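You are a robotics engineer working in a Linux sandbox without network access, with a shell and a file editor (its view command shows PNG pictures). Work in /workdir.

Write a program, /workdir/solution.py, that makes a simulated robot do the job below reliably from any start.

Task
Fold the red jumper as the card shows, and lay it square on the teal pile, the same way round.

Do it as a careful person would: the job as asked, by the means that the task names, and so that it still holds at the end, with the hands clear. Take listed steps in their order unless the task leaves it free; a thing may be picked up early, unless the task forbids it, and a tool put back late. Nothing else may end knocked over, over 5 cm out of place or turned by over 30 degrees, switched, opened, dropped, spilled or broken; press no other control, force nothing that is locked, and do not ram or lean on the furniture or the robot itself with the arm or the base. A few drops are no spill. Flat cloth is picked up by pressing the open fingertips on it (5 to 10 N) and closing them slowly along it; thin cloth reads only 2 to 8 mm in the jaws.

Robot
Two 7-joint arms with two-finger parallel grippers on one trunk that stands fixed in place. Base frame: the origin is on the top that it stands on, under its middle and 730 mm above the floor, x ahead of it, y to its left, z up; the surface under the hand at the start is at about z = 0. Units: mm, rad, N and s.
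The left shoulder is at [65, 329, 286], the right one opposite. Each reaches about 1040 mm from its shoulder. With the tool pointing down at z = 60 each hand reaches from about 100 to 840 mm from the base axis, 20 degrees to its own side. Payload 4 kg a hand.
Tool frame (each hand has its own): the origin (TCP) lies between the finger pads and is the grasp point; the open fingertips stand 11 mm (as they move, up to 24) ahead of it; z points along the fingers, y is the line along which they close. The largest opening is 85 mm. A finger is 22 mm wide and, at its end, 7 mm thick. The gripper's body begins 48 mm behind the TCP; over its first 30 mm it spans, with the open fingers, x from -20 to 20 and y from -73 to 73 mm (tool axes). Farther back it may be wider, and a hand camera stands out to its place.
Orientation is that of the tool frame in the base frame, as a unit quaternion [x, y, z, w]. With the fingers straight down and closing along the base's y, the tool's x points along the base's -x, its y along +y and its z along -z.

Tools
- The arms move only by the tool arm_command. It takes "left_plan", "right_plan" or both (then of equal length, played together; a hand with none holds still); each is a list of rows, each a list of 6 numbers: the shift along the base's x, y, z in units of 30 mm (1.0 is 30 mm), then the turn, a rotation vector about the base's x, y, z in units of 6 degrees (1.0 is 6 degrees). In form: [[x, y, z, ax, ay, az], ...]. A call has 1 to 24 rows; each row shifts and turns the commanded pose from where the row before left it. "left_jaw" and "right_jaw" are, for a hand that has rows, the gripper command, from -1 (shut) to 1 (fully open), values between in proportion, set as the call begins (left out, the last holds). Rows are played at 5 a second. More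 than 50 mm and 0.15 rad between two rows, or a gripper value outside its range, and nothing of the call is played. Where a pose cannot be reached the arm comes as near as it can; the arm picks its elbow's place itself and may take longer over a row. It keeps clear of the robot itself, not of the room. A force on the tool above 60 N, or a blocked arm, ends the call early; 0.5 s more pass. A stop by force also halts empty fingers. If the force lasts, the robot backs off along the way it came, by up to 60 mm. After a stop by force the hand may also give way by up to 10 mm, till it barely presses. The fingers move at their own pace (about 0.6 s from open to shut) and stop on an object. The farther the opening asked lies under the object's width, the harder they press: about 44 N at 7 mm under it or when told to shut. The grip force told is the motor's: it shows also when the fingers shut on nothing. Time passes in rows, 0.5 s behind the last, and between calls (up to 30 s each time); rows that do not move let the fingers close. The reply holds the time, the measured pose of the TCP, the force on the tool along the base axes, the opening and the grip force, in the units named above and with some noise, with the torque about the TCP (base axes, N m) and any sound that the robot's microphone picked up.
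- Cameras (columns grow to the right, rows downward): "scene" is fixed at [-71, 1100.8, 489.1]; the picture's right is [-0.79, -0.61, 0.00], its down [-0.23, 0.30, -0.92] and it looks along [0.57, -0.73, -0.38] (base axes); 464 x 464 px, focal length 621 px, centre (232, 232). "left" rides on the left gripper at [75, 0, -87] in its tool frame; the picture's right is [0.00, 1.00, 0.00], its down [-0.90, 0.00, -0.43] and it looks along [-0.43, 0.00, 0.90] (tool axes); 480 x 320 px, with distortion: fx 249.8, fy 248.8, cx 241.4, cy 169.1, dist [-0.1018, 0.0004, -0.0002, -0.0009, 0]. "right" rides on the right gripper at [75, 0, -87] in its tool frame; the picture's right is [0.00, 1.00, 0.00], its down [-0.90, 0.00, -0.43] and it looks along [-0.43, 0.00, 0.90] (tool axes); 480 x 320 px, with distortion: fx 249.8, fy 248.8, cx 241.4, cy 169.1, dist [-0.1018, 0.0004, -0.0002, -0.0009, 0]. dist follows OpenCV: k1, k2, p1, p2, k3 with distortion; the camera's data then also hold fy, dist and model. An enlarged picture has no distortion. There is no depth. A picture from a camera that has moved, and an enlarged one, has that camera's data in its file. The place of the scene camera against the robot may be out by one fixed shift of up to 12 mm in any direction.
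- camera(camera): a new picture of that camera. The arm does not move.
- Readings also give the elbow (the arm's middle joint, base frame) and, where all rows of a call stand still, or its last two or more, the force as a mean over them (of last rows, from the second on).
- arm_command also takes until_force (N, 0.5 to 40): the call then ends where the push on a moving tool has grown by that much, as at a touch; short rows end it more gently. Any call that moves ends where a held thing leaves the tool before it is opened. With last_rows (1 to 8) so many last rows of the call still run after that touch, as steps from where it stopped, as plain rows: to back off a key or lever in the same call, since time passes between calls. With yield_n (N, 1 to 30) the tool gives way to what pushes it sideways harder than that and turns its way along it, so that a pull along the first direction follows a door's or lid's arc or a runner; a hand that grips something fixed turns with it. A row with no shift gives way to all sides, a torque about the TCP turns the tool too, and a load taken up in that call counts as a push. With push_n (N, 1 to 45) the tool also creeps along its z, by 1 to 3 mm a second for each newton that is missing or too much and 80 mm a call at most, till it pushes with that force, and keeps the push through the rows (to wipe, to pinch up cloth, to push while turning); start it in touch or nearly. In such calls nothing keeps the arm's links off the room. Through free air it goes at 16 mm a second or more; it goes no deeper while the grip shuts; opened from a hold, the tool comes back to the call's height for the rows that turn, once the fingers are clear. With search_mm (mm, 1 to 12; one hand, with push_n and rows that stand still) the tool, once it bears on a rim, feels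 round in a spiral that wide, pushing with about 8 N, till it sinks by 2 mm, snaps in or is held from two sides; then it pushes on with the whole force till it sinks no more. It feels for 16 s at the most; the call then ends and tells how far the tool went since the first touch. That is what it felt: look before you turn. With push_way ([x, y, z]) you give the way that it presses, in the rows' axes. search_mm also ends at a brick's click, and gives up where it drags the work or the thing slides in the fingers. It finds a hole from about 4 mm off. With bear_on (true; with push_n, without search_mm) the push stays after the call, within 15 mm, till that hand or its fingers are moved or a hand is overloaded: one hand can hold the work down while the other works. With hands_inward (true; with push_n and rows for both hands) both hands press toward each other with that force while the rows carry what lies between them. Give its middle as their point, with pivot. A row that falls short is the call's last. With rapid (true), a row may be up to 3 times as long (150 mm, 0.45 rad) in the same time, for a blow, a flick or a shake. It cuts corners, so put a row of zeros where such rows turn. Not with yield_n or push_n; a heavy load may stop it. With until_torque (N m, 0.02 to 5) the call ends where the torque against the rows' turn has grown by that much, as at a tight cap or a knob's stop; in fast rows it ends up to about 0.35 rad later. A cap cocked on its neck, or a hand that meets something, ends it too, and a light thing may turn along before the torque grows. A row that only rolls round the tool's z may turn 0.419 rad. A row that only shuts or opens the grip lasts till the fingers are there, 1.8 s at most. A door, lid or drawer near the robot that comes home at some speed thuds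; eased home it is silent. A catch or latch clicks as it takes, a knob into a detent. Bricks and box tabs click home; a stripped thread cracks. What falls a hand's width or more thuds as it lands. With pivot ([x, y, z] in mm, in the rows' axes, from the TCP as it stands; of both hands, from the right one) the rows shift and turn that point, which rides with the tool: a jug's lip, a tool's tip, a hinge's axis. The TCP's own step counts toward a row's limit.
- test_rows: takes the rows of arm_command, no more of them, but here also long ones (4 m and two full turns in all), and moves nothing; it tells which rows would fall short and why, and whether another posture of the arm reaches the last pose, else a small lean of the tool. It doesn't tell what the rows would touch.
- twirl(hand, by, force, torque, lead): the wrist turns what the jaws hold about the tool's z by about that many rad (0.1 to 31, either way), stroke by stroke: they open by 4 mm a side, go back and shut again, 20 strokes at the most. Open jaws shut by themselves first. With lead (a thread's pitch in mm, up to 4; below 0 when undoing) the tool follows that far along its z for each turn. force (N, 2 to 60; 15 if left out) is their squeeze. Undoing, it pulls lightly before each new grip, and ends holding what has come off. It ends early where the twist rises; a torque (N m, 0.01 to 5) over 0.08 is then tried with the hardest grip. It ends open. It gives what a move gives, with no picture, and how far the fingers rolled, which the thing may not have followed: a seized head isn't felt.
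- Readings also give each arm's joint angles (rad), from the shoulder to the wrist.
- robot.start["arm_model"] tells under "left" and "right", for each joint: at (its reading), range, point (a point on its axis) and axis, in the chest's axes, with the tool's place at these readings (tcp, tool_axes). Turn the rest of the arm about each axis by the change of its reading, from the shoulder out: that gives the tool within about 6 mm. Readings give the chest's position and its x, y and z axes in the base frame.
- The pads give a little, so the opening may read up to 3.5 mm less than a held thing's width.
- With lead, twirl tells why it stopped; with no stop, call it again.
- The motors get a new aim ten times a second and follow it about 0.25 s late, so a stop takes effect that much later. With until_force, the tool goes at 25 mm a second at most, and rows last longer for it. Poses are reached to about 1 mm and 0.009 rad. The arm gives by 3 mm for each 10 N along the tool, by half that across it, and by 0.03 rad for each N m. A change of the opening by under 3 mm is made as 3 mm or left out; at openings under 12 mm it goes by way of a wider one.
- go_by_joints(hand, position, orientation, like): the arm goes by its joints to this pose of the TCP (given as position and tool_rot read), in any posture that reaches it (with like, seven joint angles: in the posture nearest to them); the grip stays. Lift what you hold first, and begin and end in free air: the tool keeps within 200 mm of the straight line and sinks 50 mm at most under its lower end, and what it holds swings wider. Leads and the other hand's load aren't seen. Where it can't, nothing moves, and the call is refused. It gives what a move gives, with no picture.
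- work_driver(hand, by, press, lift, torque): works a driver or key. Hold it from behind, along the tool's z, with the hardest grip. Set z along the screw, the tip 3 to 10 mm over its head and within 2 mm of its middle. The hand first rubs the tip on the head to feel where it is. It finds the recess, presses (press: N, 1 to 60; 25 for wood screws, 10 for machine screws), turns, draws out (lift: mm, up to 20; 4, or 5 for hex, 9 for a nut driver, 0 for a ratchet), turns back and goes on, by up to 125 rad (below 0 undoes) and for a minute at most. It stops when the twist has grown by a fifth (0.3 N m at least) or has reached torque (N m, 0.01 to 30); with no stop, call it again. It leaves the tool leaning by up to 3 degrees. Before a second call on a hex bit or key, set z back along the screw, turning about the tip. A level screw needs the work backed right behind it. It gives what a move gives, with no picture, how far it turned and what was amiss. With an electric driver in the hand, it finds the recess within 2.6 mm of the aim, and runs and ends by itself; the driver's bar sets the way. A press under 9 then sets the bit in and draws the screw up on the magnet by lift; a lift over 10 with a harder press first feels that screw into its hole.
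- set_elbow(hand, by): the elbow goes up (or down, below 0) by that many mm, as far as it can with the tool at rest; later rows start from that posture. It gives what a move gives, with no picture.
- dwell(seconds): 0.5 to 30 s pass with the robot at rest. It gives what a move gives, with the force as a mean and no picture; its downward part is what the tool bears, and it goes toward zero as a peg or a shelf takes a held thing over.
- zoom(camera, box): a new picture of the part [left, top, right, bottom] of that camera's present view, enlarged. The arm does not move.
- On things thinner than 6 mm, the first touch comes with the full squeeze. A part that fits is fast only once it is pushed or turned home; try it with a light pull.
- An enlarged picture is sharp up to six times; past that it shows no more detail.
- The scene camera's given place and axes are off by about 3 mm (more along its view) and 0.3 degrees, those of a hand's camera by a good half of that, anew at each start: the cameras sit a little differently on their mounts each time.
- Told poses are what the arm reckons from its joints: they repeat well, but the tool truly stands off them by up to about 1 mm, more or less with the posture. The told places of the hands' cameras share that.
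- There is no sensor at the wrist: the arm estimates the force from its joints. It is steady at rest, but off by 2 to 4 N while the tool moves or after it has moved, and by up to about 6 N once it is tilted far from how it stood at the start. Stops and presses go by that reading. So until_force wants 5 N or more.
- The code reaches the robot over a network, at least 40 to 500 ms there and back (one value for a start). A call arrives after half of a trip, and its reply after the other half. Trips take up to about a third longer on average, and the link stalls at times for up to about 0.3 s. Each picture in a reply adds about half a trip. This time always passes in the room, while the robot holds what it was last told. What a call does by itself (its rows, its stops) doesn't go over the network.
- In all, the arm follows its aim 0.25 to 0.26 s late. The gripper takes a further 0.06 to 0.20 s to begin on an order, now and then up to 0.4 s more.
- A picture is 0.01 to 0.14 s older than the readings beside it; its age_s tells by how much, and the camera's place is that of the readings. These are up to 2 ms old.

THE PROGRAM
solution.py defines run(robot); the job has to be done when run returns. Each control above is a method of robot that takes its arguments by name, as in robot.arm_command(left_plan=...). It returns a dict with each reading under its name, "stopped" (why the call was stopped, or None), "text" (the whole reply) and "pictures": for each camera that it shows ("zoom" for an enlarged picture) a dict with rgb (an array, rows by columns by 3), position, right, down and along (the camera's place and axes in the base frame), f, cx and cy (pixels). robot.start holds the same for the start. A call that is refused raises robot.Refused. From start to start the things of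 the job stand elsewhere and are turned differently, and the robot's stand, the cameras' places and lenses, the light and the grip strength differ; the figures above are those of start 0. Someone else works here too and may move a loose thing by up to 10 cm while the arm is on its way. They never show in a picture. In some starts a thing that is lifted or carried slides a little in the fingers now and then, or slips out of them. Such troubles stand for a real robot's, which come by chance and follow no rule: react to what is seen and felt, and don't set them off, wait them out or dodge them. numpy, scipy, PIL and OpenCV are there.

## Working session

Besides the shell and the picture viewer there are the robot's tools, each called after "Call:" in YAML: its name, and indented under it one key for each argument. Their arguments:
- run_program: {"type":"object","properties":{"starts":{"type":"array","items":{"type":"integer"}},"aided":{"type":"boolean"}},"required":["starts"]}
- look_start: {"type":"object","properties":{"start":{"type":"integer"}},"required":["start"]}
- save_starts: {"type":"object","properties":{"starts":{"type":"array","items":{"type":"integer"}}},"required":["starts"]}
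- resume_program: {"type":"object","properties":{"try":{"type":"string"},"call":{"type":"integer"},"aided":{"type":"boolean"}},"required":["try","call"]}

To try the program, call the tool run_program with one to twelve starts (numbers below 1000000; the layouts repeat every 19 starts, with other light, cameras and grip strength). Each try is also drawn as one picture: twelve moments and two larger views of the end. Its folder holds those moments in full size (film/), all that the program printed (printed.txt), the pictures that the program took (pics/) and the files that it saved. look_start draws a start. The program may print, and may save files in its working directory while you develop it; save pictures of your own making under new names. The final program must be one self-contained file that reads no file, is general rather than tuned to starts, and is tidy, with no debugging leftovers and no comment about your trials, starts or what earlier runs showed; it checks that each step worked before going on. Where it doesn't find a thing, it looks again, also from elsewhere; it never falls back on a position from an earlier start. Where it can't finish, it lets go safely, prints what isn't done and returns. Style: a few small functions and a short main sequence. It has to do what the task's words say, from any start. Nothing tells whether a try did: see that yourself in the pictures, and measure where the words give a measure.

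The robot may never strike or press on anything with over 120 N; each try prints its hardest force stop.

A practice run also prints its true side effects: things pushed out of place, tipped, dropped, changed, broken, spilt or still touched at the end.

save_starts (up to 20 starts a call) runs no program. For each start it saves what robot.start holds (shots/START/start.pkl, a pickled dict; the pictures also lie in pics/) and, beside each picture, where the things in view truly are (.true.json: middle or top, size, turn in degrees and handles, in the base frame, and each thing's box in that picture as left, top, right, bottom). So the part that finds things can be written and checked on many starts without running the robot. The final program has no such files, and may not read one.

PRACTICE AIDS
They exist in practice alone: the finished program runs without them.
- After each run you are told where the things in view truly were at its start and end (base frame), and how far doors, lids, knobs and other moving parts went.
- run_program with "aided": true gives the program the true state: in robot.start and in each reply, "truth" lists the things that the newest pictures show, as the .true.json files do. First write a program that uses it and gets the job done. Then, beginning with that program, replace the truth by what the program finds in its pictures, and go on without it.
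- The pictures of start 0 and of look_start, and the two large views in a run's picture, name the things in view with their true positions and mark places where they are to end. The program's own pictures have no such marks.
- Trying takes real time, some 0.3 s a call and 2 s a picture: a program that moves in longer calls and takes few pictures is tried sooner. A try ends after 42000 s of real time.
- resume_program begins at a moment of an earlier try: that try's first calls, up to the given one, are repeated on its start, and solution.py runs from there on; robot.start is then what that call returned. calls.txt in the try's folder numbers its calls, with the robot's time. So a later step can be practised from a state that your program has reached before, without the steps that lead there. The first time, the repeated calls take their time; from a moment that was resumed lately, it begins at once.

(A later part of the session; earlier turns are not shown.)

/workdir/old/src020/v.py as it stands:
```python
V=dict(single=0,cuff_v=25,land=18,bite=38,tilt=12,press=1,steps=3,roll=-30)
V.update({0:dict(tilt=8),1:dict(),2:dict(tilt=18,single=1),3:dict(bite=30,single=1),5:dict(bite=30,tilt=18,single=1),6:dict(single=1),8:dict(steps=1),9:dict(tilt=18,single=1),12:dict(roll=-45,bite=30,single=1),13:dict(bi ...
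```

```bash
cd /workdir && cat build.sh && wc -l src/*.py && cat src/a_motion.py
```

```text
#!/bin/sh
cd /workdir; cat src/a_motion.py src/b_vision.py > core.py; cat src/a_motion.py src/b_vision.py src/c_hands.py src/d_steps.py src/z_dev.py src/v.py > solution.py
  245 src/a_motion.py
  118 src/b_vision.py
   87 src/c_hands.py
  303 src/d_steps.py
    2 src/v.py
   26 src/x_air.py
   52 src/z_dev.py
  833 total
"""Folds the red jumper as the card shows and lays it on the teal pile.

Lengths are in mm and angles in degrees. A pose is that of the shut fingertips:
x, y, z, the heading of the hand's camera, and how far the tool points off the
vertical along x and y. On the jumper, u runs from the neck to the hem and v to
the robot's left.
"""
import cv2
import numpy as np
from scipy.spatial.transform import Rotation, Slerp

HANDS = ('left', 'right')
SIDE = {'left': 1, 'right': -1}
OTHER = {'left': 'right', 'right': 'left'}

UPPER_ARM, FOREARM, HAND, TIP = 421, 314, 334, 24
CARD_HALF, CARD_HEIGHT, CARD_SLOPE = 210, 265, 0.5
CARD_TO_WALL, SHELF_DEPTH, SHELF_HEIGHT = 223, 250, 608
NEAREST, FARTHEST = 256, 722


class Trouble(Exception):
    """A step did not work."""


# ---------------------------------------------------------------- geometry

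def unit(angle):
    return np.array([np.cos(np.radians(angle)), np.sin(np.radians(angle))])


def bearing(vector):
    return np.degrees(np.arctan2(vector[1], vector[0]))


def wrap(angle, period=360):
    return (angle + period / 2) % period - period / 2


def length(vectors):
    return np.linalg.norm(vectors, axis=-1, keepdims=True)


class Frame:
    """Axes u, v on the table."""

    def __init__(self, origin, angle):
        self.origin, self.angle = np.array(origin, float), angle
        self.u, self.v = unit(angle), unit(angle + 90)

    def at(self, u, v):
        return self.origin + u * self.u + v * self.v

    def local(self, points):
        return (points - self.origin) @ np.array([self.u, self.v]).T


def pose(xy, z, heading, lean=(0, 0)):
    return np.array([*xy, z, heading, *lean], float)


def shifted(p, xy=(0, 0), z=0):
    return p + pose(xy, z, 0)


def rotation(p):
    lean = np.stack([p[..., 5], -p[..., 4], 0 * p[..., 4]], -1)
    turn = Rotation.from_rotvec(p[..., 3:4] * [0, 0, 1], degrees=True)
    return Rotation.from_rotvec(lean, degrees=True) * turn * Rotation.from_quat([1, 0, 0, 0])


def shoulder(hand):
    return np.array([60, 330 * SIDE[hand], 286.0])


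def wrist_at(p):
    return p[..., :3] - rotation(p).apply([0, 0, HAND])


def elbow_at(hand, wrist, swing):
    """Where the elbow is when it is swung outward by that angle from its highest place."""
    reach = length(wrist - shoulder(hand))
    along = (wrist - shoulder(hand)) / reach
    out = np.cross([0, 0, 1], along)
    out /= length(out)
    foot = (UPPER_ARM ** 2 - FOREARM ** 2 + reach ** 2) / (2 * reach)
    radius = np.sqrt(np.maximum(UPPER_ARM ** 2 - foot ** 2, 1))
    up, aside = unit(swing)
    return shoulder(hand) + foot * along + radius * (up * np.cross(along, out) + aside * SIDE[hand] * out)


def joint_angles(hand, p, swing):
    wrist = wrist_at(p)
    elbow = elbow_at(hand, wrist, swing)
    upper = elbow - shoulder(hand)
    ahead = np.sign(upper[:2] @ (wrist - shoulder(hand))[:2])
    j1, j2 = np.radians(bearing(ahead * upper)), ahead * np.arccos(upper[2] / UPPER_ARM)
    link = Rotation.from_euler('ZY', [j1, j2])
    fore = link.inv().apply(wrist - elbow)
    j3, j4 = np.radians(bearing(fore)), np.arccos(fore[2] / length(fore)[0])
    link = link * Rotation.from_euler('ZY', [j3, j4])
    j5, j6, j7 = (link.inv() * rotation(p)).as_euler('ZYZ')
    k = SIDE[hand]
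    return np.array([-k * j1, j2, k * j3, j4, k * j5, j6, k * wrap(j7 - np.pi, 2 * np.pi)])


# ---------------------------------------------------------------- moving

class Arms:
    """Moves the hands along paths and keeps wrists and elbows clear of the room."""

    def __init__(self, robot):
        self.robot, self.state = robot, robot.start
        self.card = None
        self.heading, self.sunk = {}, dict.fromkeys(HANDS, 0)
        for hand in HANDS:
            azimuth = bearing(np.array(self.state[hand + '_position']) - shoulder(hand))
            self.heading[hand] = azimuth - SIDE[hand] * np.degrees(self.state[hand + '_joint angles'][6])

    @property
    def wall(self):
        return self.card[0] + CARD_TO_WALL

    def pose(self, hand):
        tool = Rotation.from_quat(self.state[hand + '_tool_rot'])
        axis = tool.apply([0, 0, 1])
        lean = unit(bearing(axis)) * np.degrees(np.arccos(np.clip(-axis[2], -1, 1)))
        upright = Rotation.from_rotvec([-lean[1], lean[0], 0], degrees=True) * tool
        heading = self.heading[hand] + wrap(bearing(upright.apply([1, 0, 0])) - self.heading[hand])
        return np.array([*(self.state[hand + '_position'] + TIP * axis + self.sunk[hand]), heading, *lean])

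    def width(self, hand):
        return self.state[hand + '_width']

    def overlap(self, points, radius):
        """How far, along x, balls at these points reach into the wall, its shelf or the card."""
        x, y, z = (points + [radius, 0, 0]).T
        shelf = np.minimum(x - (self.wall - SHELF_DEPTH), 3 * (z + radius - SHELF_HEIGHT))
        card = np.min([x + radius / 4 - self.card[0] - CARD_SLOPE * np.minimum(z, CARD_HEIGHT),
                       2 * (CARD_HEIGHT + radius - z), 2 * (CARD_HALF + radius - abs(y - self.card[1]))], 0)
        return np.max([x - self.wall, shelf, card, 0 * x], 0)

    def wrist_push(self, hand, path, wrist, other_wrist):
        """The shift that takes the wrist into reach, and it and the camera away from all that they could meet."""
        tips, reach = path[:, :3], length(wrist - shoulder(hand))
        push = (wrist - shoulder(hand)) / reach * (np.clip(reach, NEAREST, FARTHEST) - reach)
        camera = tips + (wrist - tips) / 3 + 75 * np.c_[unit(path[:, 3]).T, 0 * reach]
        push[:, 0] -= np.maximum(self.overlap(wrist, 68), 3 * self.overlap(camera, 26))
        for part, room in ((0.4, 135), (1, 175)):
            off = (tips + part * (wrist - tips) - shoulder(OTHER[hand])) * [1, 1, 0]
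            push[:, :1] += np.maximum(room - length(off), 0) / part
        off = wrist - other_wrist
        return push + off / length(off) * np.maximum(175 - length(off), 0) / 2

    def eased(self, paths):
        """The tool's turns along the paths, leant no more than the wrists need."""
        count = len(next(iter(paths.values())))
        both = {h: paths.get(h, np.tile(self.pose(h), (count, 1))) for h in HANDS}
        wanted = {h: -rotation(both[h]).apply([0, 0, 1]) for h in HANDS}
        wrist = {h: both[h][:, :3] + HAND * wanted[h] for h in HANDS}
        for _ in range(150):
            for h, path in paths.items():
                tips = path[1:, :3]
                back = wrist[h][1:] + 0.6 * self.wrist_push(h, path[1:], wrist[h][1:], wrist[OTHER[h]][1:]) - tips
                wrist[h][1:] = tips + HAND * back / length(back)
        turns = {}
        for h, path in paths.items():
            back = (wrist[h] - path[:, :3]) / HAND
            least = np.c_[np.cross(wanted[h], back), 1 + (wanted[h] * back).sum(1)]
            turns[h] = Rotation.from_quat(least) * rotation(path)
        return turns

    def leant(self, hand, p):
        """The pose, leant across the fingers where that brings it into reach and leaves both tips level."""
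        def cost(q):
            reach = length(wrist_at(q) - shoulder(hand))[0]
            return abs(reach - np.clip(reach, NEAREST, FARTHEST)) + 2 * length(q - p)[0]
        return min((p + pose((0, 0), 0, 0, a * unit(p[3])) for a in range(-28, 29)), key=cost)

    def touching(self, goals, width, press):
        """The goals at the height where the lowest fingertip is that far into the table."""
        turns = self.eased({h: np.array([g, g]) for h, g in goals.items()})
        drawn_back = np.interp(width, [0, 20, 40, 60, 85], [0, 0.4, 2.1, 5.6, 13])
        corners = [[x, y * (width / 2 + 7), -drawn_back] for x in (-11, 11) for y in (-1, 1)]
        return {h: pose(g[:2], -press - turns[h][1].apply(corners)[:, 2].min(), g[3], g[4:]) for h, g in goals.items()}

    def rows(self, goals, step, turn):
        """Places and turns of the tool, one for each row, through the goals."""
        knots = len(next(iter(goals.values())))
        fine = np.linspace(0, knots, 24 * knots + 1)
        paths = {h: np.array([np.interp(fine, range(knots + 1), c) for c in np.vstack([self.pose(h), g]).T]).T
                 for h, g in goals.items()}
        for h, path in paths.items():
            out = path[1:, :3] - shoulder(h)
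            path[1:, :2] -= (out / length(out) * np.maximum(length(out) - (FARTHEST + HAND - 6), 0))[:, :2]
        turns = self.eased(paths)
        places = {h: paths[h][:, :3] - turns[h].apply([0, 0, TIP]) for h in paths}
        cost = [length(np.diff(places[h], axis=0))[:, 0] / step for h in paths]
        cost += [np.degrees((turns[h][1:] * turns[h][:-1].inv()).magnitude()) / turn for h in paths]
        clock = np.r_[0, np.cumsum(np.max(cost, 0) + 1e-6)]
        stops = clock[::24]
        ticks = np.concatenate([[0]] + [np.linspace(a, b, int(np.ceil(b - a)) + 1)[1:] for a, b in zip(stops, stops[1:])])
        return {h: (np.array([np.interp(ticks, clock, c) for c in places[h].T]).T,
                    Slerp(clock, turns[h])(np.minimum(ticks, clock[-1]))) for h in paths}

    def move(self, goals, jaw=None, step=48, turn=8, pressing=False):
        """Takes each hand in goals through its pose or list of poses, both in step."""
        goals = {h: np.reshape(g, (-1, 6)) for h, g in goals.items()}
        rows = self.rows(goals, step, turn)
        count = len(next(iter(rows.values()))[0]) - 1
        size = -(-count // -(-count // 24))
        for first in range(0, count, size):
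            call, last = {}, min(first + size, count)
            for h, (places, turns) in rows.items():
                spins = (turns[first + 1:last + 1] * turns[first:last].inv()).as_rotvec(degrees=True)
                call[h + '_plan'] = np.c_[np.diff(places[first:last + 1], axis=0) / 30, spins / 6].tolist()
                if jaw is not None:
                    call[h + '_jaw'] = jaw / 42.5 - 1
            self.state = self.robot.arm_command(**call)
            for h, (places, turns) in rows.items():
                self.sunk[h] = (places[last] - self.state[h + '_position']) * (pressing and not self.state['stopped'])
                for aim in turns[first + 1:last + 1].apply([1, 0, 0]):
                    self.heading[h] += wrap(bearing(aim) - self.heading[h])
            miss = max(length(places[last] - self.state[h + '_position'])[0] for h, (places, _) in rows.items())
            if miss > 30:
                raise Trouble(f"a move ended {miss:.0f} mm short ({self.state['stopped'] or 'out of reach'})")

    def hold(self, hands, jaw):
        self.move({h: self.pose(h) for h in hands}, jaw)

    def unwind(self, hand, heading=None):
        """Brings a free arm into its plain posture, elbow up, and turns the hand to that heading."""
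        p = self.pose(hand)
        p[3] = p[3] if heading is None else heading
        like = joint_angles(hand, p, 0)
        if abs(like - self.state[hand + '_joint angles']).max() > 0.45:
            try:
                self.state = self.robot.go_by_joints(hand=hand, position=self.state[hand + '_position'],
                                                     orientation=rotation(p).as_quat().tolist(), like=like.tolist())
                self.heading[hand] = p[3]
            except self.robot.Refused:
                self.move({hand: p})

    def picture(self, camera):
        return self.robot.camera(camera=camera)['pictures'][camera]
```

```bash
cd /workdir && cat src/b_vision.py
```

```text
# ---------------------------------------------------------------- seeing

RED, TEAL, PILE_HEIGHT = 0.17, -0.08, 51
BODY_LENGTH, SHOULDER_OUT = 355, 152
FOLD_AT_SHOULDER, FOLD_AT_HEM = 97, 88
GRID = np.stack(np.meshgrid(np.arange(0, 780, 2.0), np.arange(-640, 900, 2.0), indexing='ij'), -1)


def project(picture, points):
    off = points - np.array(picture['position'])
    depth = np.maximum(off @ picture['along'], 1e-3)
    x, y = off @ picture['right'] / depth, off @ picture['down'] / depth
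    k1, k2, p1, p2, k3 = picture.get('dist', np.zeros(5))
    r = np.minimum(x * x + y * y, 2.5)
    gain = 1 + r * (k1 + r * (k2 + r * k3))
    x, y = x * gain + 2 * p1 * x * y + p2 * (r + 2 * x * x), y * gain + p1 * (r + 2 * y * y) + 2 * p2 * x * y
    return picture['cx'] + picture['f'] * x, picture['cy'] + picture.get('fy', picture['f']) * y


def redness(picture):
    """Above zero on red cloth and below it on teal, whatever the light."""
    rgb = cv2.GaussianBlur(picture['rgb'].astype(np.float32), (0, 0), 0.7)
    rgb *= 150 / np.percentile(rgb[:190].reshape(-1, 3), 60, axis=0)
    return (rgb[..., 0] - rgb[..., 1]) / (rgb.sum(-1) + 25)


def sample(picture, image, xy, z):
    """The image's values at a grid of places; 0 where they are out of view."""
    points = np.dstack([xy, np.broadcast_to(z, xy.shape[:2])])
    column, row = (a.astype(np.float32) for a in project(picture, points))
    return cv2.remap(image, column, row, cv2.INTER_LINEAR)


def largest_patch(mask, gap=3):
    """The table points of the largest connected part of a mask on GRID."""
    mask = cv2.morphologyEx(mask.astype(np.uint8), cv2.MORPH_CLOSE, np.ones((gap, gap), np.uint8))
    count, labels, stats, _ = cv2.connectedComponentsWithStats(mask)
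    return GRID[labels == 1 + np.argmax(stats[1:, 4])] if count > 1 else np.empty((0, 2))


def find_card(picture):
    """The middle of the card's foot, from its four red figures; None if they don't show."""
    feet = GRID[120::2, 320::2]
    figures = [(y, z) for y in (-108, -92, 92, 108) for z in (93, 113, 180, 215)]
    blanks = [(y, z) for y in (-160, -45, 0, 45, 160) for z in (103, 160)] + [(y, z) for y in (-100, 100) for z in (60, 143)]
    red = np.clip(redness(picture) / 0.12, 0, 1).astype(np.float32)
    on, off = (np.mean([sample(picture, red, feet + [CARD_SLOPE * z, y], z) for y, z in spots], 0)
               for spots in (figures, blanks))
    score = cv2.GaussianBlur(on - off, (0, 0), 1.5)
    return feet[np.unravel_index(np.argmax(score), score.shape)] if score.max() > 0.25 else None


def find_pile(picture):
    """The frame of the teal pile seen from above, u toward its collar; None if it is not all in view."""
    red = sample(picture, redness(picture), GRID, PILE_HEIGHT - 6)
    teal = largest_patch(red < TEAL, 15)
    if len(teal) < 100:
        return None
    centre, size, angle = cv2.minAreaRect(teal.astype(np.float32))
    if not 165 < min(size) <= max(size) < 225:
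        return None
    frames = [Frame(centre, wrap(angle + turn + 2)) for turn in (0, 90, 180, 270)]
    inside = (abs(frames[0].local(GRID)) < 72).all(-1)
    band = GRID[inside & (red > 0.4 * np.median(red[inside]))]
    return min(frames, key=lambda f: f.local(band)[:, 0].mean() + f.local(band)[:, 0].std())


def find_tip(points, direction):
    """The middle of the cloth's outermost tip in that direction."""
    if not len(points):
        raise Trouble('the red jumper is out of view')
    tip = points[np.argmax(points @ unit(direction))]
    return points[length(points - tip)[:, 0] < 40].mean(0)


def edge(points, axis, sign, low, high):
    """The cloth's usual outer limit along one axis, between two values of the other."""
    across = points[:, 1 - axis]
    strips = [points[(across >= a) & (across < a + 4), axis] for a in np.arange(low, high, 4)]
    limits = [(sign * strip).max() for strip in strips if len(strip)]
    if not limits:
        raise Trouble('the jumper does not lie as it should')
    return sign * (np.median(limits) + 0.7)


def sides(points, u):
    """The left and the right edge of the jumper's body at u."""
    body = points[abs(points[:, 1]) < 185]
    return np.array([edge(body, 1, k, u - 8, u + 8) for k in (1, -1)])


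def find_body(points):
    """The frame of the spread jumper, from its hem and its sides."""
    body = Frame((0, np.median(points[points[:, 0] > points[:, 0].max() - 100, 1])), 0)
    back = np.array([-150, -120, -90, -60, -30])
    for _ in range(3):
        local = body.local(points)
        hem = edge(local, 0, 1, -70, 70)
        slope, v = np.polyfit(back, [sides(local, hem + b).mean() for b in back], 1)
        skew = (edge(local, 0, 1, v - 95, v - 35) - edge(local, 0, 1, v + 35, v + 95)) / 130
        angle = body.angle + bearing([1, 0.6 * slope + 0.4 * skew])
        body = Frame(body.at(hem, v) - BODY_LENGTH * unit(angle), angle)
    return body


def find_cuff(points, k):
    """The middle of the end of the sleeve that lies out to side k, and the sleeve's direction."""
    root = np.array([96, 40 * k])
    sleeve = points[k * points[:, 1] > max(FOLD_AT_SHOULDER + 15, (k * points[:, 1]).max() - 70)] - root
    if len(sleeve) < 20:
        raise Trouble('the cuff was not found')
    end = sleeve[length(sleeve)[:, 0] > length(sleeve).max() - 45]
    along = end @ unit(bearing(end.mean(0)))
    reach = np.percentile(along, 97)
    direction = bearing(end[along > reach - 22].mean(0))
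    return root + reach * unit(direction), direction
```

```bash
cd /workdir && cat src/c_hands.py src/z_dev.py src/v.py
```

```text
# ---------------------------------------------------------------- handling and looking

def arc(start, end, rise, count=6):
    """Poses over an arch from one pose to another."""
    part = np.linspace(0, np.pi, count + 1)[1:, None]
    return start + (end - start) * (1 - np.cos(part)) / 2 + np.sin(part) * pose((0, 0), rise, 0)


def pinch(arms, grips, width, inward=(0, 0), press=0.5, least=1.2):
    """Presses the open fingertips on the cloth and shuts them, the outer one sliding inward to the grip."""
    slide = np.array(inward) * width / 2
    if any(arms.overlap(g[:3], 40) for g in grips.values()):
        raise Trouble('the jumper lies too near to the wall or the card')
    for again in range(3):
        grips = {h: arms.leant(h, shifted(g, again * 3 * np.array(inward))) for h, g in grips.items()}
        down = arms.touching({h: shifted(g, -slide) for h, g in grips.items()}, width, press + again)
        arms.move({h: [shifted(g, z=np.clip(arms.pose(h)[2], 60, 150)), shifted(g, z=50)] for h, g in down.items()}, jaw=width)
        arms.move(down, step=25, pressing=True)
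        log(arms, 'down')  # dev
        arms.move({h: [g, g] for h, g in arms.touching(grips, 0, press + again).items()}, jaw=0, step=20, pressing=True)
        log(arms, 'shut')  # dev
        grips = {h: g for h, g in grips.items() if arms.width(h) < least * (1 - again / 5)}
        if not grips:
            return
        arms.hold(grips, width)
        arms.move({h: shifted(arms.pose(h), z=60) for h in grips})
    raise Trouble('the fingers did not catch the cloth')


def check_held(arms, hands):
    if any(arms.width(h) < 0.7 for h in hands):
        raise Trouble('the jumper slipped out of the fingers')


def let_go(arms, hands, way, width=26):
    """Opens the fingers, strokes the edge flat along that way and lifts them."""
    log(arms, 'laid')  # dev
    arms.hold(hands, width)
    arms.move({h: [shifted(arms.pose(h), way, 9), shifted(arms.pose(h), way, 75)] for h in hands})


def put_down(arms):
    """Lowers whatever the hands hold, opens them and lifts them clear."""
    holding = [h for h in HANDS if 0.7 < arms.width(h) < 20]
    for goal, hands, jaw in ((lambda p: shifted(p, z=min(100 - p[2], 0)), holding, None), (lambda p: p, HANDS, 40),
                             (lambda p: shifted(p, (-15, 0), max(170 - p[2], 0)), HANDS, 40)):
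        try:
            if hands:
                arms.move({h: goal(arms.pose(h)) for h in hands}, jaw)
        except Trouble:
            continue


def aside(arms, hand, y):
    """A pose where the hand waits on its own side of the line y."""
    return pose((arms.wall - 360, y + 330 * SIDE[hand]), 220, 45 * SIDE[hand])


def outward(hand, xy):
    """The heading that puts the camera on the hand's own side, as far as its wrist turns."""
    k = SIDE[hand]
    return k * min(90, 138 + k * bearing(xy - shoulder(hand)[:2]))


def look(arms, y, level=8):
    """The table points that the jumper covers, each half seen by the hand above it."""
    ways = {}
    for h, k in SIDE.items():
        p, xy = arms.pose(h), np.array([min(arms.wall - 360, 350), y + 130 * k])
        back = (np.clip(p[0], xy[0] - 60, xy[0] + 40), y + k * max(k * (p[1] - y), 130))
        ways[h] = [shifted(p, z=max(100 - p[2], 0)), pose(back, max(p[2], 170), outward(h, xy)),
                   pose(xy, 380, outward(h, xy), (0, 6 * k))]
    arms.move(ways, jaw=40)
    log(arms, 'look')  # dev
    for h in HANDS:
        arms.unwind(h)
    left, right = (sample(p, redness(p), GRID, level) for p in map(arms.picture, HANDS))
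    show_truth(arms)  # dev
    return largest_patch(np.where(GRID[..., 1] > y, left, right) > RED)


def look_down(arms, xy):
    """A picture from straight above that place, taken with the left hand leant clear of the shelf."""
    arms.move({'left': pose(xy + [38, -50], 300, 90, (20, 12))})
    return arms.picture('left')


# ================================================================ dev
import os, time, builtins, traceback
START=int(os.getcwd().split('start')[-1].split('_')[0]) if 'start' in os.getcwd() else int(os.environ.get('START',17))
_log=open('log.txt','a') if 'start' in os.getcwd() else None
_t0=time.time()
np.set_printoptions(suppress=True,precision=1,linewidth=200,legacy='1.25')
def say(*a): builtins.print(*a,file=_log,flush=True)
def swing(arms,h):
    w=wrist_at(arms.pose(h)); return min(range(-90,91,2),key=lambda a:length(elbow_at(h,w,a)-arms.state[h+'_elbow']))
def log(arms,tag,q=False):
    r=arms.state; arms.tag=tag; ps={h:arms.pose(h) for h in HANDS}
    for h in HANDS: ps[h][:3]-=arms.sunk[h]
    say(f"[{tag}] t={r['time_s']} real={time.time()-_t0:.0f}",*[f"{h[0]}:{ps[h].round().astype(int).tolist()} F{np.round(r[h+'_wrist_force']).astype(int).tolist()} w{r[h+'_width']} sw{swing(arms,h)}" for h in HANDS])
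    if q:
        for h in HANDS: say('     ',h,r[h+'_joint angles'],r[h+'_elbow'])
class Spy:
    def __init__(s,robot): s.r=robot; s.start=robot.start; s.Refused=robot.Refused; s.known={}; s.n=0
    def __getattr__(s,name):
        def call(**kw):
            try: r=getattr(s.r,name)(**kw)
            except s.Refused as e: say('   REFUSED',name,e); raise
            for t in r.get('truth',[]): s.known[t['name']+(' top' if t['centre'][2]>30 and 'teal' in t['name'] else '')]=t
            bad=[f'{k}: {v}' for k,v in r.items() if 'out of reach' in k]
            if r.get('stopped') or bad: say('   TROUBLE',name,r.get('stopped'),bad,[(r[h+'_position'],r[h+'_joint angles'],r[h+'_elbow']) for h in HANDS])
            return r
        return call
def show_truth(arms):
    t=arms.robot.known.get('red jumper')
    if t: say('    truth',*[f"{k}={np.array(t[k]).astype(int).tolist()}" for k in ('centre','own_corners','neck','top_z') if k in t],t.get('lies_open'))
def snap(arms,*cams):
    for c in cams: arms.picture(c)
def widths(q):
    out=[]
    for u in (30,55,100,160,220,280,340):
        try: out.append(f'{u}:{edge(q,1,1,u-8,u+8):.0f}/{edge(q,1,-1,u-8,u+8):.0f}')
        except Trouble: pass
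    return ' '.join(out)+f' ends {q[:,0].min():.0f} {q[:,0].max():.0f}'
def report(arms,pile,last=False):
    picture=look_down(arms,pile.origin)
    q=pile.local(largest_patch(sample(picture,redness(picture),GRID,76)>RED,15)); log(arms,'end')
    t=arms.robot.known.get('red jumper'); more=''
    if t: more=f"neck {pile.local(np.array(t['neck'][:2]))} z{t['neck'][2]} top {t['top_z']} cz {t['centre'][2]}"
    say('RESULT u',*[f'{edge(q,0,k,-70,70):.0f}' for k in (-1,1)],'v',*[f'{edge(q,1,k,-70,70):.0f}' for k in (-1,1)],'box',q.min(0),q.max(0),more,'pile',*pile.origin.round(),round(pile.angle))
    if last:
        if t: say('    corners',pile.local(np.array(t['corners'])[:,:2]).round().tolist())
        arms.move({'left':pose(pile.at(-10,170),100,pile.angle+90,-50*pile.v)},jaw=85); arms.picture('left'); arms.picture('scene')
_run=run
def run(robot):
    try: _run(robot)
    except Exception: say(traceback.format_exc())
V=dict(half=312,z1=200,hem_a=24,spread=3,pull=20,cuff_v=35,untwist=0,land=18,bite=38,tilt=12,roll=-45,out_z=76,stroke_z=0,pat_u=-55,pat_z=62)
V.update({}.get(START%19,{}))
```

```bash
cd /workdir && cat src/d_steps.py
```

```text
# ---------------------------------------------------------------- finding the things

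def locate_card(arms):
    """Finds the card, and with it the wall, and lowers the hands clear of the shelf."""
    for camera in ('scene', 'left', 'right', 'scene'):
        card = find_card(arms.picture(camera))
        if card is not None:
            break
    else:
        raise Trouble('the card was not found')
    arms.card = card - [30, 0]
    arms.move({h: pose((min(p[0], arms.wall - 310), p[1]), 180, p[3]) for h, p in zip(HANDS, map(arms.pose, HANDS))}, jaw=40)
    for h, k in SIDE.items():
        arms.unwind(h, 60 * k)


def locate_pile(arms):
    """Looks for the pile from above, in front of the card, and measures the card from there too."""
    scene = arms.picture('scene')
    teal = largest_patch(sample(scene, redness(scene), GRID, 40) < TEAL, 9)
    before_card = arms.card - [170, 0]
    for xy in [teal.mean(0)] * (len(teal) > 100) + [before_card + [0, y] for y in (0, -130, 130)]:
        picture = look_down(arms, xy)
        card, pile = find_card(picture), find_pile(picture)
        arms.card = arms.card if card is None else card
        if pile is not None:
            return pile
    raise Trouble('the teal pile was not found')


def locate_cuffs(arms):
    """Looks at the heap from both sides and gives the grips on its two outermost tips."""
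    scene = arms.picture('scene')
    free = (GRID[..., 0] < arms.wall - 50) & (GRID[..., 1] < arms.card[1] - 200)
    heap = largest_patch((sample(scene, redness(scene), GRID, 45) > RED) & free)
    heap = heap if len(heap) > 300 else look(arms, 0)
    if len(heap) < 300:
        raise Trouble('the red jumper was not found')
    middle, half = heap.mean(0) + [30, 0], 110
    for _ in range(5):
        spots = {h: middle + [0, half * k] for h, k in SIDE.items()}
        arms.move({h: pose(xy, 180, outward(h, xy)) for h, xy in spots.items()})
        log(arms, 'heap')  # dev
        left, right = (find_tip(largest_patch(sample(p, redness(p), GRID, 8) > RED), way)
                       for p, way in zip(map(arms.picture, HANDS), (85, -62)))
        off, wider = (left + right) / 2 - middle, max((left - right)[1] / 2 + 25, 110) - half
        middle, half = middle + off, half + wider
        say('    tips', left, right, off)  # dev
        if abs(off[1]) < 30 and abs(off[0]) < 80 and wider < 30:
            ahead = bearing(left - right) - 90
            return {'left': pose(left + 10 * unit(ahead), 0, ahead - 120), 'right': pose(right + 10 * unit(ahead), 0, ahead - 67)}
    raise Trouble('the cuffs were not found')


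def clear_line(arms, pile):
    """A line along x with room for the spread sleeves on both sides."""
    corner = min(pile.at(u, v)[1] for u in (-92, 92) for v in (-92, 92))
    return Frame((0, min(max(-10, arms.card[1] - 645), arms.card[1] - 445, corner - 355)), 0)


# ---------------------------------------------------------------- the steps, each with its fault in mm

def lay_out(arms, line, points):
    """Hangs the jumper by its cuffs and draws it onto the table, the hem folded back toward the robot."""
    grips, y = locate_cuffs(arms), line.origin[1] + 35
    for h in HANDS:
        arms.unwind(h, grips[h][3])
    pinch(arms, grips, 30, press=-0.5)
    show_truth(arms)  # dev
    x = min(330, arms.wall - 380)
    arms.move({h: [shifted(g, (-25, 0), 100), pose((x + 60, (g[1] + y + 335 * k) / 2), 200, 20 - 20 * k),
                   pose((x, y + 335 * k), 330, 90)] for (h, g), k in zip(grips.items(), (1, -1))})
    log(arms, 'up')  # dev
    check_held(arms, HANDS)

    def draw(*way):
        arms.move({h: [pose((x, y + half * k), z, 90 - 20 * k, (lean, 0)) for x, half, z, lean in way] for h, k in SIDE.items()})
    end = min(400, arms.wall - 280)
    start = min(125, end - 230)
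    draw((start, V['half'], 315, -28))
    arms.hold(HANDS, None)
    draw((start + 5, V['half'], V['z1'], -27), (end - 17, V['half'] + 4, 35, 0), (end, V['half'] + 4, 12, 0))
    log(arms, 'drawn')  # dev
    arms.hold(HANDS, 50)


def lay_out_fault(points):
    depth = edge(points, 0, 1, -60, 60) - edge(points, 0, -1, -60, 60)
    return max(520 - np.ptp(points[:, 1]), abs(depth - 205) - 45)


def turn_hem_out(arms, line, points):
    """Takes the hem by its corners and lays it over, away from the robot."""
    if lay_out_fault(points) > 25:
        raise Trouble('the corners of the hem were not found')
    middle = np.median(points[:, 1])
    points = points[abs(points[:, 1] - middle) < 180]
    crease, grips = edge(points, 0, 1, middle - 90, middle + 90), {}
    for h, k in SIDE.items():
        v = points[np.argmax(points @ [-1, 0.8 * k]), 1] - 16 * k
        xy = line.at(edge(points, 0, -1, v - 10, v + 10) + V['hem_a'], v)
        grips[h] = pose(xy, 0, outward(h, xy), (4, 0))
    say('    hem', *[g[:2] for g in grips.values()], crease)  # dev
    pinch(arms, grips, 34, line.u)
    x, y = (grips['left'] + grips['right'])[:2] / 2
    half, radius = length((grips['left'] - grips['right'])[:2])[0] / 2 + V['spread'], np.clip(crease - x, 170, 190)
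    way = [(x + 0.3 * radius, 0.5 * radius, 0), (crease, 0.95 * radius, 0), (crease + 0.7 * radius, 0.65 * radius, 0),
           (min(crease + radius + V['pull'], arms.wall - 85), 8, -10)]
    arms.move({h: [pose((x, y + half * k), z, 90 * k, (lean, 0)) for x, z, lean in way] for h, k in SIDE.items()})
    log(arms, 'flipped')  # dev
    arms.hold(HANDS, 28)
    arms.move({h: shifted(arms.pose(h), (20, 0), 6) * [1, 1, 1, 1, 0, 0] for h in HANDS})


def spread_fault(points):
    middle = np.median(points[:, 1])
    hem = min(edge(points, 0, 1, middle + v - 10, middle + v + 10) for v in (-70, 70))
    return 310 - (hem - points[:, 0].min())


def side_excess(points, k):
    """How far that side stands out beyond its fold line, at the shoulder and at the hem."""
    return (max(k * sides(points, 48)) - FOLD_AT_SHOULDER - 12,
            max(k * sides(points, BODY_LENGTH - 17)) - FOLD_AT_HEM - 10)


def fold_side(arms, body, points, hand):
    """Folds that hand's side of the body in, by the shoulder and the corner of the hem."""
    k, y, other = SIDE[hand], body.origin[1], OTHER[hand]
    inward, folds = -k * body.v, []
    for excess, (u, out, line, z, lean) in zip(side_excess(points, k), (
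            (62, SHOULDER_OUT, FOLD_AT_SHOULDER, 16, 6),
            (BODY_LENGTH - 17, min(max(k * sides(points, BODY_LENGTH - 17)), 140), FOLD_AT_HEM, 11, 0))):
        flap = out - 26 - line
        grip = pose(body.at(u, k * (line + flap)), 0, body.angle, 6 * inward)
        if excess > 0 or side_excess(points, k)[1] > 15:
            folds.append((grip, pose(body.at(u, k * (line - max(flap, 12))), z, body.angle, -25 * inward + lean * body.u), max(flap, 8) + 10))
    jobs = dict(zip((hand, other), folds))
    if other in jobs:
        arms.move({hand: shifted(folds[0][0], (0, 30 * k), 130), other: pose((arms.wall - 210, y - 130 * k), 170, body.angle)})
        arms.move({other: shifted(folds[1][0], z=100)})
    else:
        arms.move({hand: shifted(folds[0][0], z=150), other: aside(arms, other, y)})
    pinch(arms, {h: job[0] for h, job in jobs.items()}, 36, inward)
    arms.move({h: arc(arms.pose(h), *job[1:]) for h, job in jobs.items()}, step=30)
    let_go(arms, jobs, 22 * inward)
    if other in jobs:
        arms.move({other: pose((arms.wall - 240, y - 160 * k), 170, 0), hand: pose((folds[0][0][0], y + 160 * k), 150, 0)})


def side_fault(points, hand):
    return max(side_excess(points, SIDE[hand]))


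def lay_sleeve(arms, body, points, hand):
    """Swings the sleeve over by its cuff and lays it down along the body."""
    k = SIDE[hand]
    cuff, direction = find_cuff(points, k)
    root, start = np.array([42, k * (2 * FOLD_AT_SHOULDER - SHOULDER_OUT)]), cuff - 24 * unit(direction)
    (du, dv), radius = start - root, length(start - root)[0]
    final = -k * np.degrees(np.arcsin(min((abs(root[1]) + V['cuff_v']) / radius, 0.5)))
    heading, turn, along = body.angle + direction - 90 * k, 180 * k - direction + final, unit(body.angle + final)
    if V['untwist'] and k > 0:
        heading, turn = max(heading - 180, bearing(body.at(*start) - shoulder(hand)[:2]) - 160), turn + 180
    inward = -unit(body.angle + direction)
    grip = pose(body.at(*start), 0, heading, 6 * inward)
    arms.move({hand: shifted(grip, z=130), OTHER[hand]: aside(arms, OTHER[hand], body.origin[1])})
    pinch(arms, {hand: grip}, 36, inward)
    way = [pose(body.at(*(root + [du - 4, out * dv])), up * abs(dv), heading + part * turn)
           for out, up, part in ((0.88, 0.3, 0.05), (0.58, 0.7, 0.25), (0, 0.9, 0.5))]
    for part in (0.35, 0.7):
        ray = (1 - part) * np.array([du, 0, abs(dv)]) + part * radius * np.array([*unit(final), 0])
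        ray *= 0.93 * radius / length(ray)
        way.append(pose(body.at(*(root + ray[:2])), ray[2] + 8, heading + turn * (1 + part) / 2, -15 * part * along))
    way.append(pose(body.at(*(root + (radius - 3) * unit(final))), 15, heading + turn, -20 * along))
    arms.move({hand: way}, step=35)
    let_go(arms, [hand], 25 * along)


def sleeve_fault(points, hand):
    return np.sort(SIDE[hand] * points[:, 1])[-40] - 125


def fold_hem(arms, body, points):
    """Folds the hem up to the shoulders."""
    upper, lower = sides(points, 55).mean(), sides(points, BODY_LENGTH - 14).mean()
    u = points[abs(points[:, 1] - upper) < 60, 0].min() + V['land'] + 26
    hem = {h: edge(points, 0, 1, lower + 62 * k - 10, lower + 62 * k + 10) - 26 for h, k in SIDE.items()}
    arms.move({h: pose((arms.wall - 320, body.origin[1] + 130 * k), 160, 90 * k) for h, k in SIDE.items()})
    pinch(arms, {h: pose(body.at(hem[h], lower + 62 * k), 0, body.angle + 90 * k, -6 * body.u - 10 * k * body.v)
                 for h, k in SIDE.items()}, 36, -body.u)
    arms.move({h: arc(arms.pose(h), pose(body.at(u, upper + 62 * k), 23, body.angle + 90 * k, 22 * body.u - 10 * k * body.v),
                      0.43 * (hem[h] - u), 8) for h, k in SIDE.items()}, step=35)
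    let_go(arms, HANDS, -25 * body.u, 28)


def hem_fault(points):
    return np.ptp(points[:, 0]) - 225


def repeat(arms, frame, points, step, fault, *hand):
    """Does a step until a new look shows that it worked, and gives the jumper's points in the frame."""
    for _ in range(3):
        try:
            step(arms, frame, points, *hand)
        except Trouble:
            say(traceback.format_exc())  # dev
            put_down(arms)
        points = frame.local(look(arms, frame.origin[1]))
        say('   ', step.__name__, *hand, 'fault', round(fault(points, *hand)), widths(points))  # dev
        if fault(points, *hand) <= 0:
            return points
    if fault(points, *hand) > 25:
        raise Trouble(f"the step '{step.__name__.replace('_', ' ')}' did not work")
    return points


def carry(arms, way, half=65):
    """Takes the two hands side by side through (place, height, direction, lean along it)."""
    arms.move({h: [pose(Frame(xy, angle).at(0, half * k), z, angle + 90, lean * unit(angle) - (1 + 11 * k) * unit(angle + 90))
                   for xy, z, angle, lean in way] for h, k in SIDE.items()}, step=35, turn=6)


def turn_onto_pile(arms, body, points, pile):
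    """Lifts the folded jumper by its collar end and lays it over onto the pile, face up."""
    top, end, y = points[:, 0].min(), edge(points, 0, 1, -40, 40), body.origin[1]
    middle, bite = sides(points, top + 57).mean(), V['bite']
    held = {h: edge(points, 0, -1, middle + 64 * k - 10, middle + 64 * k + 10) + bite for h, k in SIDE.items()}
    arms.move({h: pose((arms.wall - 380, y + 150 * k), 170, 90 if k > 0 else 0) for h, k in SIDE.items()})
    arms.unwind('right', 90)
    arms.unwind('left')
    pinch(arms, {h: pose(body.at(held[h], middle + 64 * k), 0, body.angle + 90, V['tilt'] * body.u - (1 + 11 * k) * body.v)
                 for h, k in SIDE.items()}, bite + 10, body.u, press=1, least=5.5)
    u = np.mean(list(held.values()))
    hang = end - u + 5
    carry(arms, [(body.at(u + du, middle), z, body.angle, 0) for du, z in ((15, 60), (55, 125), (80, 175), (80, 235))])
    log(arms, 'lifted'); snap(arms, 'left'); show_truth(arms)  # dev
    check_held(arms, HANDS)
    carry(arms, [((max(arms.wall - 400, 250), (y + pile.origin[1]) / 2), 250, pile.angle / 2, 0),
                 (pile.at(-20, 0), 255, pile.angle, 0), (pile.at(-95, 0), hang + 85, pile.angle, 0)])
    log(arms, 'over')  # dev
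    last = hang - (end - top) / 2 - 6
    carry(arms, [(pile.at(-95 + on * (last + 95), 0), 70 + up * (hang - 13), pile.angle, V['roll'] * min(1.3 * on, 1))
                 for on, up in ((0.03, 1), (0.3, 0.83), (0.62, 0.55), (0.88, 0.24), (1, 0))])
    log(arms, 'placed'); snap(arms, 'scene'); show_truth(arms)  # dev
    arms.hold(HANDS, 30)
    carry(arms, [(pile.at(last + bite, 0), z, pile.angle, lean) for z, lean in ((V['out_z'], V['roll']), (160, -10))])
    arms.move({'right': aside(arms, 'right', pile.origin[1] - 100) + pose((0, 0), 0, 90), 'left': pose(pile.at(0, 40), 240, 90)})


def smooth(arms, pile):
    """Strokes the collar out flat."""
    way = [pose(pile.at(u, 0), z + V['stroke_z'], pile.angle, -15 * pile.u) for u, z in ((0, 130), (5, 76), (55, 62), (110, 55), (110, 130))]
    arms.move({'left': shifted(way[0], z=30)}, jaw=70)
    arms.move({'left': way}, step=22)
    log(arms, 'stroked')  # dev


def pat(arms, pile):
    """Presses the fold flat."""
    for v in (48, -48):
        spot = pose(pile.at(V['pat_u'], v), V['pat_z'], pile.angle, -10 * pile.u)
        arms.move({'left': shifted(spot, z=70)}, jaw=48)
        arms.move({'left': [spot, spot]}, step=25)
        log(arms, 'pat')  # dev
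        arms.move({'left': shifted(spot, z=70)})


def fold_jumper(arms):
    locate_card(arms)
    pile = locate_pile(arms)
    line = clear_line(arms, pile)
    say('variant', V, 'card', arms.card, 'pile', pile.origin, pile.angle, 'y', line.origin[1])  # dev
    points = repeat(arms, line, None, lay_out, lay_out_fault)
    points = repeat(arms, line, points, turn_hem_out, spread_fault) + line.origin
    body = find_body(points)
    points = body.local(points)
    say('    frame', body.origin, body.angle, widths(points))  # dev
    for hand in HANDS:
        points = repeat(arms, body, points, fold_side, side_fault, hand)
        points = repeat(arms, body, points, lay_sleeve, sleeve_fault, hand)
    points = repeat(arms, body, points, fold_hem, hem_fault)
    pile = locate_pile(arms)
    turn_onto_pile(arms, body, points, pile)
    report(arms, pile)  # dev
    smooth(arms, pile)
    report(arms, pile)  # dev
    pat(arms, pile)
    report(arms, pile, True)  # dev


def run(robot):
    arms = Arms(robot)
    arms = Arms(Spy(robot))  # dev
    try:
        fold_jumper(arms)
    except (Trouble, robot.Refused) as trouble:
        say(traceback.format_exc())  # dev
        if arms.card is not None:
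            put_down(arms)
        print(f'The jumper is not folded onto the pile: {trouble}')
```

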